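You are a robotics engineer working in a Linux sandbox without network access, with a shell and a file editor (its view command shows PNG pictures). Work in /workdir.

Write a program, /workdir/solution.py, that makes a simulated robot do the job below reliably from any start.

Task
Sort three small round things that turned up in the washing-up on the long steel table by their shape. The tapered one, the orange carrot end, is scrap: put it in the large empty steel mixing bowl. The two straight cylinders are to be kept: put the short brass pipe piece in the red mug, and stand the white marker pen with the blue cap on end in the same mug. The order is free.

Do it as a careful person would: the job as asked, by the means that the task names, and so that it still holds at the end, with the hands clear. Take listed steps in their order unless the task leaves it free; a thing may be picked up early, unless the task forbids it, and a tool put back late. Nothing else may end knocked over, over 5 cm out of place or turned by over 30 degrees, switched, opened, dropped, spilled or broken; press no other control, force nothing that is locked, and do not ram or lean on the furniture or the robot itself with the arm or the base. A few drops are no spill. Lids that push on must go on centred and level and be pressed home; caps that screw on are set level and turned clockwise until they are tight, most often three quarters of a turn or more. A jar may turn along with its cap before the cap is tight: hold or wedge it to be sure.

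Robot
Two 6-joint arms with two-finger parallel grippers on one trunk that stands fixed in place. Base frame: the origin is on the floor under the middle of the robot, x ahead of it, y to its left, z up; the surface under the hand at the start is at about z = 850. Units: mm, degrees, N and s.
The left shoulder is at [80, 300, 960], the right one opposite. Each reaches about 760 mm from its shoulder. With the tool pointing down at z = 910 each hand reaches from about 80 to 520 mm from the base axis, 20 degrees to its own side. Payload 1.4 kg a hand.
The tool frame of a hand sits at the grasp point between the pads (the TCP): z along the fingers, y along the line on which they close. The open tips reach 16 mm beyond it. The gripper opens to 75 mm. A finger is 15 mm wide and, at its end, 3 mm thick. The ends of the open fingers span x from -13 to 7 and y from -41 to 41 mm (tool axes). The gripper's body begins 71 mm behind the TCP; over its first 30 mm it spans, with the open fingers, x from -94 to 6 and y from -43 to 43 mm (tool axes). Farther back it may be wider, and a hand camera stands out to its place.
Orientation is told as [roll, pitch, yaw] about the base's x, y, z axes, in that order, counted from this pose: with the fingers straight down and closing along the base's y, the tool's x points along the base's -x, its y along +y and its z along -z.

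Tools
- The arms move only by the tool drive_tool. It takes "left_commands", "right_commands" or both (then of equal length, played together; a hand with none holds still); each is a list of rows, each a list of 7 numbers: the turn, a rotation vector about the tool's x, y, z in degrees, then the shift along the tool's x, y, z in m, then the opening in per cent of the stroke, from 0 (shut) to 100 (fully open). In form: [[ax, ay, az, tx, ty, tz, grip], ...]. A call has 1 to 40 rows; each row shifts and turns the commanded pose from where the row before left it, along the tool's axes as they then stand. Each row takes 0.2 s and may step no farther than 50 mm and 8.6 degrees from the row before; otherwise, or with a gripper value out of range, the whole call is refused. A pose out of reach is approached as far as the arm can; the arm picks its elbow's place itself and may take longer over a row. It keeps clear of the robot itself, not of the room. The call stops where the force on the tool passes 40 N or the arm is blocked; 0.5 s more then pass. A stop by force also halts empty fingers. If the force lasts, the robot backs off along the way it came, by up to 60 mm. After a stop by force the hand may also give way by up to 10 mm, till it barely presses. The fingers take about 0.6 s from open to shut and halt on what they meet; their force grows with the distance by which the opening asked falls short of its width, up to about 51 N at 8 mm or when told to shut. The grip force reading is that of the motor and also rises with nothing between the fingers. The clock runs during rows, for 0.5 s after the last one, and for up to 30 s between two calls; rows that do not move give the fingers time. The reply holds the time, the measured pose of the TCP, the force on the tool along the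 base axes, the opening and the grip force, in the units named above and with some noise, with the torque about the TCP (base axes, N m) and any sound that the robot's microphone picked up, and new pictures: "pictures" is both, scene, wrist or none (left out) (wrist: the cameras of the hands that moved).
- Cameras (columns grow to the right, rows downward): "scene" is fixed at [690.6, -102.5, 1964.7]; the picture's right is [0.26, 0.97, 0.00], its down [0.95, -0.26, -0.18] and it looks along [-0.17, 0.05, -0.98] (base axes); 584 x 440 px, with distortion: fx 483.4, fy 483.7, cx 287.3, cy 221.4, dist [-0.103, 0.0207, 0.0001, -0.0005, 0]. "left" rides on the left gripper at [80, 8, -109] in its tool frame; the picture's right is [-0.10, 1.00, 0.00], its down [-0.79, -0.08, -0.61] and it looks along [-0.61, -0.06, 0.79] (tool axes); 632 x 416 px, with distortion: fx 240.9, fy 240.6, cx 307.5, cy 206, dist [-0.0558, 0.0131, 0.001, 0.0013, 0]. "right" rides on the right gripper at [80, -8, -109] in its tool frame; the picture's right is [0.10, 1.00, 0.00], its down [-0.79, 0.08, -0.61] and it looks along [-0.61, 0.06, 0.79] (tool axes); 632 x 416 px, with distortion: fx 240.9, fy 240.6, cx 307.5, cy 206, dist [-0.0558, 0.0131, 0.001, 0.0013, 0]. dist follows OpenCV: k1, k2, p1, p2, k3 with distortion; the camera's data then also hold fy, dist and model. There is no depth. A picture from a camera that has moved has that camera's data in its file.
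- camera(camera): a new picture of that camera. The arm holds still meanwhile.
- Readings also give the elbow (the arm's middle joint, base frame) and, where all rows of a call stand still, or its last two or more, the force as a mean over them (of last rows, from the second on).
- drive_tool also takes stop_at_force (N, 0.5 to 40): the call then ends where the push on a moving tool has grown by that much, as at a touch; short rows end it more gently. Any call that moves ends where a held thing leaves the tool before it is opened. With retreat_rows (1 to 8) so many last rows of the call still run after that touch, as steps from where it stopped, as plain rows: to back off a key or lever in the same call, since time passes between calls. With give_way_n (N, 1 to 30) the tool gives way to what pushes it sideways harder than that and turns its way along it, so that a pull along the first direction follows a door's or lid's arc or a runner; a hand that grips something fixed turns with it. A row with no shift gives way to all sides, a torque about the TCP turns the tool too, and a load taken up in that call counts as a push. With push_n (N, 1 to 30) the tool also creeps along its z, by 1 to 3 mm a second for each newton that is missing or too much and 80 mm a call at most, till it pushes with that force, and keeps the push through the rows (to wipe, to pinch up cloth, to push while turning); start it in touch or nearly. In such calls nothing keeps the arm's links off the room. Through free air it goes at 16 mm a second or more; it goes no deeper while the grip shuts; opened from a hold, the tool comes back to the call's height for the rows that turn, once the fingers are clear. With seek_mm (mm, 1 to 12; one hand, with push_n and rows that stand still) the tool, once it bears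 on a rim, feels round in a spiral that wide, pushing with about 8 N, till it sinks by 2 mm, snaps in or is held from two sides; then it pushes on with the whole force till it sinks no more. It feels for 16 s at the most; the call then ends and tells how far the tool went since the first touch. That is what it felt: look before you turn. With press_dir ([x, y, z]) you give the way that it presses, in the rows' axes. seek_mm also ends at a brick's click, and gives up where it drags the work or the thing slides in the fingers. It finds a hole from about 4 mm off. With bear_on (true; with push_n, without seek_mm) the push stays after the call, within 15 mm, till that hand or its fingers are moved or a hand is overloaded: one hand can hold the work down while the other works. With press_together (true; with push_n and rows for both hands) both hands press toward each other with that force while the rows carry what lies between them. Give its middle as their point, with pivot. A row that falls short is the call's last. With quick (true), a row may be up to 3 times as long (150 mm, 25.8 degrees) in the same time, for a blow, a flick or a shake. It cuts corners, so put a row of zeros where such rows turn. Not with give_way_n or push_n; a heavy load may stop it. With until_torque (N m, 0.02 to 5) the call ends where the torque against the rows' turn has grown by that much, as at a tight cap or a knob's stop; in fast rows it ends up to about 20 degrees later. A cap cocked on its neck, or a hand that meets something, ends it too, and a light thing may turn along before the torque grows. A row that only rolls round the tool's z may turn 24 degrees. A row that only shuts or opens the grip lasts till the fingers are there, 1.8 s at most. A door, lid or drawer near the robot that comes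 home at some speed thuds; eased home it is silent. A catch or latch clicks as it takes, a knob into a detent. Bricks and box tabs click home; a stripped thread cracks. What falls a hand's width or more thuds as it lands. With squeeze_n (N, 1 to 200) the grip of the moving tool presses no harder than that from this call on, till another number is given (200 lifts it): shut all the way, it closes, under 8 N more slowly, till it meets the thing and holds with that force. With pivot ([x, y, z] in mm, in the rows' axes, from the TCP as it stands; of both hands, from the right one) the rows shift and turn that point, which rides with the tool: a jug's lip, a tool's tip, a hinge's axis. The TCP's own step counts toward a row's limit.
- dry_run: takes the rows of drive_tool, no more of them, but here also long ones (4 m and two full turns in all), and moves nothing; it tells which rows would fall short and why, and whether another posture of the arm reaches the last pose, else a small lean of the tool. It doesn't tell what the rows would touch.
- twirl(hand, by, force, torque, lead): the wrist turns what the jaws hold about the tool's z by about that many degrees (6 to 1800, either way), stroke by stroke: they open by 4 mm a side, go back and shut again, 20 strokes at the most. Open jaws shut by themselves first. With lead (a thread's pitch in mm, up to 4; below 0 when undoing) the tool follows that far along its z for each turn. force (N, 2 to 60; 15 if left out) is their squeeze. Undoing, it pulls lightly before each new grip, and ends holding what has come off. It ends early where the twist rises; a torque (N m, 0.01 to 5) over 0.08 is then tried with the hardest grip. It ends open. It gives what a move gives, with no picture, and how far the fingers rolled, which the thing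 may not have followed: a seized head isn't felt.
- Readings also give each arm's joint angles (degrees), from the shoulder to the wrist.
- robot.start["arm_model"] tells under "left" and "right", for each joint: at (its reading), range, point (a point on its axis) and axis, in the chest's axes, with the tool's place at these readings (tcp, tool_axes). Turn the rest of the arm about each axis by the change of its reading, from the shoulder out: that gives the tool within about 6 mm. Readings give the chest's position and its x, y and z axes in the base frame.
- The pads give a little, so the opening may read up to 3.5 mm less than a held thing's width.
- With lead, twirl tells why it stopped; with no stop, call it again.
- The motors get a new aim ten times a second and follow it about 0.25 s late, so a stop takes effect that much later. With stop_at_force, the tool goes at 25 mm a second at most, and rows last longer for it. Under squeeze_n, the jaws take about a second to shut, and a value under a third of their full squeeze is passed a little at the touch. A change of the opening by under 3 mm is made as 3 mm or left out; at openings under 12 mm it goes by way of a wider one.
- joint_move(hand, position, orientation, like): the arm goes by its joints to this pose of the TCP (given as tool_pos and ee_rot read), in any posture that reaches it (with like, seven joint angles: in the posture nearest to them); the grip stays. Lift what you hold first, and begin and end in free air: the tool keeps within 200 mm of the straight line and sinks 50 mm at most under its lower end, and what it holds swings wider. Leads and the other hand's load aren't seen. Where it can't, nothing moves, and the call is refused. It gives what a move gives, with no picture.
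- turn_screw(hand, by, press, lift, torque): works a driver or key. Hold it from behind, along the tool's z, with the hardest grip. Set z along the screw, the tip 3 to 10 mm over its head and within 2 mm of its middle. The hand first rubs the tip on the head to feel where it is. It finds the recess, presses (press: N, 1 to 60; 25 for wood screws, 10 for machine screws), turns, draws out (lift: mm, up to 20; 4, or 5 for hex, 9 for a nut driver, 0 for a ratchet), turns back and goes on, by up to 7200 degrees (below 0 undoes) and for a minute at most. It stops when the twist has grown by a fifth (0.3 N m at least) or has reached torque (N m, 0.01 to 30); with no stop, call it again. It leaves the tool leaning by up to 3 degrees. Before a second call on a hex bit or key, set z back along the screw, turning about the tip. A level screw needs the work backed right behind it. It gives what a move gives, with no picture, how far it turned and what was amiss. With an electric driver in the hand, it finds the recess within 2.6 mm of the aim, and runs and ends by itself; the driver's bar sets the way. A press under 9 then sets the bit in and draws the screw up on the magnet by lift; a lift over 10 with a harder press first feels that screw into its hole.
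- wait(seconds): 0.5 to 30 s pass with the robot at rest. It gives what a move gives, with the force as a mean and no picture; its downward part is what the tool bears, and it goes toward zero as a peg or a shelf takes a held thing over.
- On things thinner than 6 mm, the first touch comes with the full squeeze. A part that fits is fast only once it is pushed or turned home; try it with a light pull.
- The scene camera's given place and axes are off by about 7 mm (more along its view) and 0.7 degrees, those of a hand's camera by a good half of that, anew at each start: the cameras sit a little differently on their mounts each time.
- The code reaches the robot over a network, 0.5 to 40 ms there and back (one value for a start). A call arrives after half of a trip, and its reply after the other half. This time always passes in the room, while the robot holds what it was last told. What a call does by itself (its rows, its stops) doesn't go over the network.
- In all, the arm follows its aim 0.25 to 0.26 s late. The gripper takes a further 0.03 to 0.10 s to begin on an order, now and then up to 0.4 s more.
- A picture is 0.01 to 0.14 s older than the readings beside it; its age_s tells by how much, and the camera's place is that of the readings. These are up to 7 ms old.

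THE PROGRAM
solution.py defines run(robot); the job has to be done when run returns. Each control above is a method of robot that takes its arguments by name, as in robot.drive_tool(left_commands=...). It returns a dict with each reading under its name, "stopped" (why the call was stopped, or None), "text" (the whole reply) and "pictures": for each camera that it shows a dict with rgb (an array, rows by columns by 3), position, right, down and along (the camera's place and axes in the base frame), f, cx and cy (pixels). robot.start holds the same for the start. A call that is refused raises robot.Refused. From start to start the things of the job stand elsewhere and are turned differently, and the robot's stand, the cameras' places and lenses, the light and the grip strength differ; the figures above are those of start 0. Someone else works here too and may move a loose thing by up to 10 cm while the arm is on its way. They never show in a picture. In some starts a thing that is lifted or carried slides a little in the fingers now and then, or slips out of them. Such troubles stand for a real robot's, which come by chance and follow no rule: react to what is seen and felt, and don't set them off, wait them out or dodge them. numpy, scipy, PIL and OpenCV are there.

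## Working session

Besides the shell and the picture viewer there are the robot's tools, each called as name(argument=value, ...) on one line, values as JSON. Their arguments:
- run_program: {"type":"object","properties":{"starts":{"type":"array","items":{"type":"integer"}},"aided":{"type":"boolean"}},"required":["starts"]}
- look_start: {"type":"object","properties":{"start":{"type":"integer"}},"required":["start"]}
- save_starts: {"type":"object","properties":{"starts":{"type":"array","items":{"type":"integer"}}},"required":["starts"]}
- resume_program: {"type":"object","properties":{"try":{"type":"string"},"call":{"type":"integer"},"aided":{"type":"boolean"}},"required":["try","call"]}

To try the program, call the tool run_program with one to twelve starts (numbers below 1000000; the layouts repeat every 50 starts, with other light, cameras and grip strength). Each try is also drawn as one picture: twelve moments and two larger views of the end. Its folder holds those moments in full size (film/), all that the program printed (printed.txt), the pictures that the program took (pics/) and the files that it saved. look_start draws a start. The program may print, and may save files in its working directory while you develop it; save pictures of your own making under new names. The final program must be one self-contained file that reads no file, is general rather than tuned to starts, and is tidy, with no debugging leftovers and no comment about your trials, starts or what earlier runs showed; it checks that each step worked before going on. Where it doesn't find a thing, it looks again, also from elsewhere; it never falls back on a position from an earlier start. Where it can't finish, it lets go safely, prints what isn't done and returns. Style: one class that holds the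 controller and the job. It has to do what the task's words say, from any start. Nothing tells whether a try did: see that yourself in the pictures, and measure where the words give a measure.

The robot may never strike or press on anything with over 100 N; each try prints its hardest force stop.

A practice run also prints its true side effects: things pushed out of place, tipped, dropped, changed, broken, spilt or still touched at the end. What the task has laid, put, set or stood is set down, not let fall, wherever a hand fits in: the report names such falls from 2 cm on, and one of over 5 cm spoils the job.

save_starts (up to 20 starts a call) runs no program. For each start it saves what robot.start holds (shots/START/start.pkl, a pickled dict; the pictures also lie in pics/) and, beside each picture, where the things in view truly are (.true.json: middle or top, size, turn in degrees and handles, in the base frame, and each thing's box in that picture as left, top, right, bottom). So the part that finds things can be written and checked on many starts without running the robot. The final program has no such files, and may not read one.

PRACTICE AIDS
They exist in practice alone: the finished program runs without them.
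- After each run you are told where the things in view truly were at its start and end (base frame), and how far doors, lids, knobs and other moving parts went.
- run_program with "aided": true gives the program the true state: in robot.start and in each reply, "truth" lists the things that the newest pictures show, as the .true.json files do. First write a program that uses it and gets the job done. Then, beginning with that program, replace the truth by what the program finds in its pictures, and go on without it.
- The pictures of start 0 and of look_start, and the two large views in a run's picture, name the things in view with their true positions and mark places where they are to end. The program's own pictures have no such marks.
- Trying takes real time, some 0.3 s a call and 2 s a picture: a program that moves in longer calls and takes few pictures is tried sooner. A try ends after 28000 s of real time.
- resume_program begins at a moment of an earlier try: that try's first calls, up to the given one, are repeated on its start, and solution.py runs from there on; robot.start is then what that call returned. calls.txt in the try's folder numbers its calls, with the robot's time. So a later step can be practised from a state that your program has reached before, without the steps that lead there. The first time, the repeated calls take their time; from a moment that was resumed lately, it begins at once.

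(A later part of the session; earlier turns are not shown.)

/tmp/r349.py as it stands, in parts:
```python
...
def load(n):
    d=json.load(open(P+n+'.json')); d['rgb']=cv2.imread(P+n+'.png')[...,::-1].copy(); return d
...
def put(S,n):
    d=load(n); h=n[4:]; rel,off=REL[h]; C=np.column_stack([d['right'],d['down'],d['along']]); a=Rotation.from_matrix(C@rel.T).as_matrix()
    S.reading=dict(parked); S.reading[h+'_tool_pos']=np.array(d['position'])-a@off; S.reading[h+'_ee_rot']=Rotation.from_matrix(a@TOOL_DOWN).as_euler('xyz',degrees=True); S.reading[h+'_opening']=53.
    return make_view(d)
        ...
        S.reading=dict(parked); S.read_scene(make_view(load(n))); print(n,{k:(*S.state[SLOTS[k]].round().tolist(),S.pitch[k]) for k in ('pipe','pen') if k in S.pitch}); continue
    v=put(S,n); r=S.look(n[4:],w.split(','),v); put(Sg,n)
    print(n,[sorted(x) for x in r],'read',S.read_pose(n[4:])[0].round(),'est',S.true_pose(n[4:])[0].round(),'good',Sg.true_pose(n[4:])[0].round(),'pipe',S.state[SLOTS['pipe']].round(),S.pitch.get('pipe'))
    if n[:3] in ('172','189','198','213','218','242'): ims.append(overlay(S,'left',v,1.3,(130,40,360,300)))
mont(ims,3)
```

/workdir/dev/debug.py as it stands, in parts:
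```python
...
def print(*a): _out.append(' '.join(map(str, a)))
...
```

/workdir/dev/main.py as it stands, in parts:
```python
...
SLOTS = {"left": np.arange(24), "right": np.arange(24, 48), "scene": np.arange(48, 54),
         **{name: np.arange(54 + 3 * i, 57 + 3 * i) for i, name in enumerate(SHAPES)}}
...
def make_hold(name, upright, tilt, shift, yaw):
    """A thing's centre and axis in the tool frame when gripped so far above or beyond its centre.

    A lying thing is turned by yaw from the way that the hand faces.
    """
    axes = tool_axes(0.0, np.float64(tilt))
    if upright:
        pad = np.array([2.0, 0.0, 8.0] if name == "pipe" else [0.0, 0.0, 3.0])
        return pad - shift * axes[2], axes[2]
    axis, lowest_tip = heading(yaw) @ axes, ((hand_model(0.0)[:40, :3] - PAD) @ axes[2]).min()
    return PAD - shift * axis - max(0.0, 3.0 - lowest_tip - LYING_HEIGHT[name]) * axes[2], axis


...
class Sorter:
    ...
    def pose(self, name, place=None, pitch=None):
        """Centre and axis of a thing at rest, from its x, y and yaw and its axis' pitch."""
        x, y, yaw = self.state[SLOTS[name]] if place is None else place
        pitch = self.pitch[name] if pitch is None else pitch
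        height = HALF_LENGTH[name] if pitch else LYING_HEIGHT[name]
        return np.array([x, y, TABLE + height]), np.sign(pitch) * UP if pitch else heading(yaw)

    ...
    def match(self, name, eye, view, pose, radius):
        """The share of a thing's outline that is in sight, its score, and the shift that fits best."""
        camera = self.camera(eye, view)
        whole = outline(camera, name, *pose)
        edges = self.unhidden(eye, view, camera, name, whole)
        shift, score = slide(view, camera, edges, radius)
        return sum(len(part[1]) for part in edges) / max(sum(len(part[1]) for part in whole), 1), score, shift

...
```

```bash
cd /workdir/dev; cat > /tmp/hs2.py <<'E'
import pickle,glob,numpy as np
np.set_printoptions(precision=2,suppress=True,linewidth=200)
DZ=np.arange(-20.,21.,5.); R=[r for f in sorted(glob.glob('/tmp/hs_*.pkl')) for r in pickle.load(open(f,'rb'))]
print(len(R),'time',np.mean([r['t'] for r in R]))
for r in R:
    T=np.array([t[:,1]*(t[4,0]>0.5)*t[4,0] for t in r['tab'].values()]); n=sum((t[4,0]>0.5)*t[4,0] for t in r['tab'].values())
    if not n: continue
    s=T.sum(0); b=s.argmax(); gain=s[b]-s[4]
    if gain>0.08: print(r['run'],r['i'],r['eye'][0],r['wanted'],'held' if r['held'] else '','dz',DZ[b],'gain %.2f n %.1f'%(gain,n),'moved %.1f'%r['moved'],[sorted(x) for x in r['seen']],s)
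E
python3 /tmp/hs2.py | cut -c1-220 | tail -60
python3 - <<'E'
s=open('/tmp/r349.py').read()
s=s.replace("    v=put(S,n); r=","""    v=put(S,n)
    if n>'180':
        sl=SLOTS['left'][20]; z0=S.state[sl]; tab={}
        for dz in np.arange(-20.,21.,5.):
            S.state[sl]=z0+dz
            for m in S.pitch: tab.setdefault(m,[]).append(S.match(m,'left',v,S.pose(m),25.0)[:2])
        S.state[sl]=z0; print('      ',{m:(round(t[4][0],1),(100*np.array(t)[:,1]).round().tolist()) for m,t in tab.items() if t[4][0]>.5})
    r=""")
open('/tmp/r349b.py','w').write(s)
E
PYTHONPATH=.:$PYTHONPATH python3 /tmp/r349b.py | sed -n '21,52p' | sed 's/np.float64//g; s/\.0//g' | cut -c1-170
```

```text
744 time 0.237001040609934
033_start104 37 l ['pipe', 'mug']  dz 15.0 gain 0.16 n 4.0 moved -6.3 [['carrot', 'mug', 'pen', 'pipe'], [], []] [1.91 2.   2.06 2.12 2.19 2.25 2.3  2.36 2.16]
033_start124 130 l ['pen']  dz 20.0 gain 0.09 n 0.9 moved 0.2 [['pen'], [], []] [0.32 0.31 0.32 0.35 0.38 0.41 0.42 0.46 0.47]
033_start124 134 l ['pen']  dz 15.0 gain 0.08 n 0.9 moved -0.3 [['pen'], [], []] [0.27 0.27 0.28 0.31 0.34 0.35 0.38 0.43 0.42]
033_start124 152 l ['pen']  dz 20.0 gain 0.09 n 0.9 moved 0.1 [['pen'], [], []] [0.32 0.32 0.33 0.36 0.41 0.42 0.43 0.46 0.49]
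033_start124 155 l ['pen']  dz 20.0 gain 0.08 n 0.9 moved -0.3 [['pen'], [], []] [0.27 0.27 0.27 0.31 0.35 0.37 0.39 0.41 0.43]
033_start134 121 l ['mug'] held dz -20.0 gain 0.10 n 0.6 moved 0.0 [[], [], ['mug']] [0.21 0.18 0.17 0.15 0.11 0.11 0.09 0.08 0.1 ]
033_start134 143 l ['pen']  dz -10.0 gain 0.13 n 1.6 moved -0.3 [['mug', 'pen'], [], []] [0.71 0.8  0.87 0.79 0.74 0.69 0.65 0.63 0.57]
033_start172 109 l ['mug'] held dz -5.0 gain 0.09 n 0.6 moved -3.0 [['mug'], [], []] [0.16 0.24 0.29 0.32 0.23 0.19 0.19 0.16 0.08]
033_start184 38 l ['pipe', 'mug']  dz -10.0 gain 0.16 n 4.0 moved -11.6 [['carrot', 'mug', 'pen', 'pipe'], [], []] [1.84 1.88 1.91 1.86 1.75 1.42 1.18 1.01 0.94]
033_start184 106 l ['mug'] held dz -10.0 gain 0.09 n 0.6 moved -4.2 [['mug'], [], []] [0.16 0.22 0.28 0.22 0.19 0.18 0.15 0.12 0.08]
033_start184 132 l ['pen']  dz -10.0 gain 0.09 n 1.6 moved 0.7 [['mug', 'pen'], [], []] [0.72 0.81 0.91 0.87 0.82 0.76 0.71 0.67 0.64]
033_start200 50 r ['carrot']  dz 10.0 gain 0.13 n 1.9 moved 0.8 [['carrot', 'pipe'], [], []] [0.57 0.69 0.8  0.9  1.08 1.2  1.21 1.17 1.04]
033_start200 53 r ['carrot']  dz 5.0 gain 0.10 n 1.9 moved 0.1 [['carrot', 'pipe'], [], []] [0.48 0.62 0.76 0.89 1.08 1.17 1.16 1.08 0.9 ]
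034_start151 176 l ['pen']  dz 10.0 gain 0.10 n 0.7 moved 0.4 [['pen'], [], []] [0.27 0.29 0.3  0.31 0.36 0.42 0.46 0.46 0.45]
034_start158 136 l ['pen']  dz 20.0 gain 0.10 n 0.8 moved 1.3 [['pen'], [], []] [0.24 0.25 0.27 0.3  0.34 0.39 0.41 0.44 0.44]
034_start158 139 l ['pen']  dz 15.0 gain 0.09 n 0.8 moved 0.5 [['pen'], [], []] [0.2  0.21 0.23 0.26 0.3  0.33 0.36 0.39 0.39]
034_start161 67 r [] held dz -20.0 gain 0.19 n 1.0 moved 0.0 [[], ['pen'], []] [0.26 0.25 0.19 0.11 0.07 0.06 0.07 0.07 0.07]
034_start163 28 r ['carrot', 'mug']  dz -20.0 gain 0.76 n 3.8 moved -12.5 [['carrot', 'pen', 'pipe'], [], ['mug']] [1.38 1.27 1.   0.84 0.62 0.54 0.47 0.43 0.41]
034_start163 59 r [] held dz 15.0 gain 0.10 n 1.6 moved 0.4 [['pen', 'pipe'], [], []] [0.39 0.48 0.47 0.41 0.41 0.47 0.49 0.51 0.47]
184_scene {'pipe': (621, 181, 0, 90), 'pen': (614, 209, 149, 0)}
       {'mug': (0.9, [52, 53, 54, 55, 56, 52, 53, 48, 48]), 'pen': (0.6, [27, 33, 53, 62, 67, 61, 53, 52, 40]), 'pipe': (0.8, [15, 20, 23, 30, 28, 30, 28, 30, 29])}
189_left [['mug', 'pen'], [], ['pipe']] read [595. 205. 933.] est [591. 214. 946.] good [590. 213. 941.] pipe [622. 181.   0.] 90
       {'mug': (0.8, [52, 51, 51, 52, 52, 51, 52, 53, 53]), 'pen': (0.9, [21, 25, 37, 50, 48, 39, 35, 31, 24]), 'pipe': (0.7, [17, 22, 23, 26, 28, 27, 25, 26, 27])}
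194_left [['mug', 'pen'], [], ['pipe']] read [613. 189. 900.] est [610. 198. 913.] good [607. 197. 906.] pipe [622. 181.   0.] 90
       {'mug': (0.6, [64, 64, 62, 57, 49, 51, 52, 52, 50]), 'pen': (1, [17, 17, 25, 35, 41, 27, 19, 14, 15]), 'pipe': (0.6, [0, 5, 10, 17, 22, 23, 23, 21, 21])}
198_left [['mug', 'pen'], [], ['pipe']] read [619. 176. 877.] est [617. 185. 890.] good [614. 183. 882.] pipe [622. 181.   0.] 90
207_scene {'pipe': (622, 181, 0, 90), 'pen': (616, 209, 150, 0)}
       {'pen': (0.9, [45, 51, 60, 57, 56, 52, 52, 54, 55]), 'pipe': (1, [16, 17, 18, 18, 19, 19, 20, 20, 22])}
213_left [['pen'], [], ['pipe']] read [587. 154. 923.] est [595. 154. 937.] good [590. 157. 921.] pipe [621. 181.   0.] 90
       {'pen': (0.9, [47, 53, 53, 51, 50, 52, 51, 48, 46]), 'pipe': (1, [16, 17, 19, 20, 20, 19, 18, 18, 18])}
218_left [['pen'], [], ['pipe']] read [592. 166. 879.] est [598. 163. 892.] good [594. 170. 876.] pipe [621. 182.   0.] 90
232_scene {'pipe': (621, 182, 0, 90), 'pen': (615, 210, 149, 0)}
       {'pen': (0.9, [60, 59, 60, 56, 53, 52, 54, 52, 50]), 'pipe': (1, [20, 19, 19, 20, 21, 22, 22, 21, 20])}
238_left [['pen'], [], ['pipe']] read [588. 168. 917.] est [598. 168. 930.] good [593. 172. 915.] pipe [621. 182.   0.] 90
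       {'pen': (0.9, [52, 55, 55, 52, 48, 50, 47, 44, 44]), 'pipe': (0.9, [17, 16, 17, 18, 15, 15, 16, 17, 15])}
242_left [['pen'], ['pipe'], []] read [593. 172. 882.] est [603. 171. 895.] good [597. 176. 879.] pipe [621. 182.   0.] 90
255_scene {'pipe': (621, 182, 0, 90), 'pen': (614, 210, 149, 0)}
       {'pen': (0.9, [60, 59, 59, 58, 55, 55, 56, 56, 55]), 'pipe': (1, [21, 20, 19, 19, 20, 22, 23, 23, 23])}
261_left [['pen'], [], ['pipe']] read [585. 162. 918.] est [592. 161. 931.] good [588. 165. 916.] pipe [621. 182.   0.] 90
       {'pen': (0.9, [50, 55, 54, 51, 51, 52, 50, 48, 47]), 'pipe': (1, [17, 16, 19, 20, 18, 19, 16, 16, 16])}
266_left [['pen'], [], ['pipe']] read [595. 169. 880.] est [601. 168. 894.] good [597. 174. 878.] pipe [621. 182.   0.] 90
278_scene {'pipe': (607, 188, 0, 90), 'pen': (615, 211, 149, 0)}
       {'pen': (0.8, [45, 44, 43, 43, 43, 45, 46, 47, 30]), 'pipe': (1, [20, 20, 21, 21, 21, 22, 22, 20, 20])}
284_left [['pen'], [], ['pipe']] read [577. 162. 912.] est [580. 149. 915.] good [583. 161. 910.] pipe [607. 188.   0.] 90
       {'pen': (0.6, [44, 48, 47, 46, 47, 46, 45, 43, 41]), 'pipe': (1, [15, 14, 14, 16, 20, 22, 23, 23, 23])}
289_left [[], [], ['pen', 'pipe']] read [596. 179. 888.] est [599. 167. 892.] good [602. 178. 886.] pipe [607. 188.   0.] 90
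303_scene {'pipe': (611, 181, 144, 0), 'pen': (619, 219, 146, 0)}
       {'pen': (0.8, [51, 53, 54, 57, 57, 57, 57, 57, 55]), 'pipe': (1, [27, 42, 42, 42, 41, 40, 38, 37, 36])}
308_left [['pen', 'pipe'], [], []] read [587. 168. 927.] est [587. 158. 930.] good [592. 167. 926.] pipe [612. 178. 140.] 0
       {'mug': (0.6, [46, 46, 45, 47, 49, 50, 50, 53, 54]), 'pen': (0.7, [25, 42, 55, 63, 65, 62, 56, 54, 49]), 'pipe': (1, [34, 56, 57, 56, 57, 59, 60, 60, 58])}
315_left [['mug', 'pen', 'pipe'], [], []] read [589. 182. 915.] est [586. 189. 928.] good [586. 188. 922.] pipe [611. 182. 139.] 0
```

```bash
cd /workdir && cmp dev/final_v11.py solution.py && echo SAME && python3 -m py_compile solution.py && wc -l solution.py && grep -nE "open\(|pickle|imwrite|truth|DEBUG|savez|np\.load" solution.py; grep -n "^class \|^def " solution.py
```

```text
SAME
1725 solution.py
88:def unit(v):
92:def ramp(value, zero, one):
96:def turn(vector):
100:def turn_between(first, second):
105:def heading(angle):
110:def bearing(v):
114:def grid(*ranges):
118:def tool_axes(azimuth, tilt, roll=None):
126:def axes_about(axis):
131:def rings(profile, count=32):
136:def resample(line, step):
143:def ends_of(name, centre, axis):
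147:def cylinder_gap(points, centre, axis, half_length, radius):
155:def wall_gap(points, middle, profile):
165:def hand_model(opening):
181:def load_model(name, centre, axis):
188:def make_hold(name, upright, tilt, shift, yaw):
201:def grasp_styles(name, axis, to_mug):
221:def ways_in(_, axes):
226:def best_of(plans):
231:def deepest_in_mug(model, centre):
242:def arm_base(hand):
246:def arm_direction(swing, elevation):
251:def arm_line(hand, joints):
260:def forward(hand, joints):
271:def inverse(hand, position, axes):
289:def joint_margins(joints):
293:def jacobian(function, x, indices=None):
301:def adjust(residual, weights, start, prior, covariance, indices=None, tolerance=1.0):
314:def project(camera, points):
325:def back_project(camera, pixels, height):
334:def in_picture(image, pixels):
338:def sample(image, pixels, method=cv2.INTER_LINEAR):
343:def likeness(rgb, colour):
356:def make_view(picture):
372:def normals(camera, points, tangents):
377:def outline(camera, name, centre, axis):
410:def edge_score(view, colour, pixels, outward):
417:def slide(view, camera, edges, radius):
432:def find_edges(view, colour, pixels, outward, reach):
454:def behind_hand(eye, points, opening):
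467:class Sorter:
1724:def run(robot):
```

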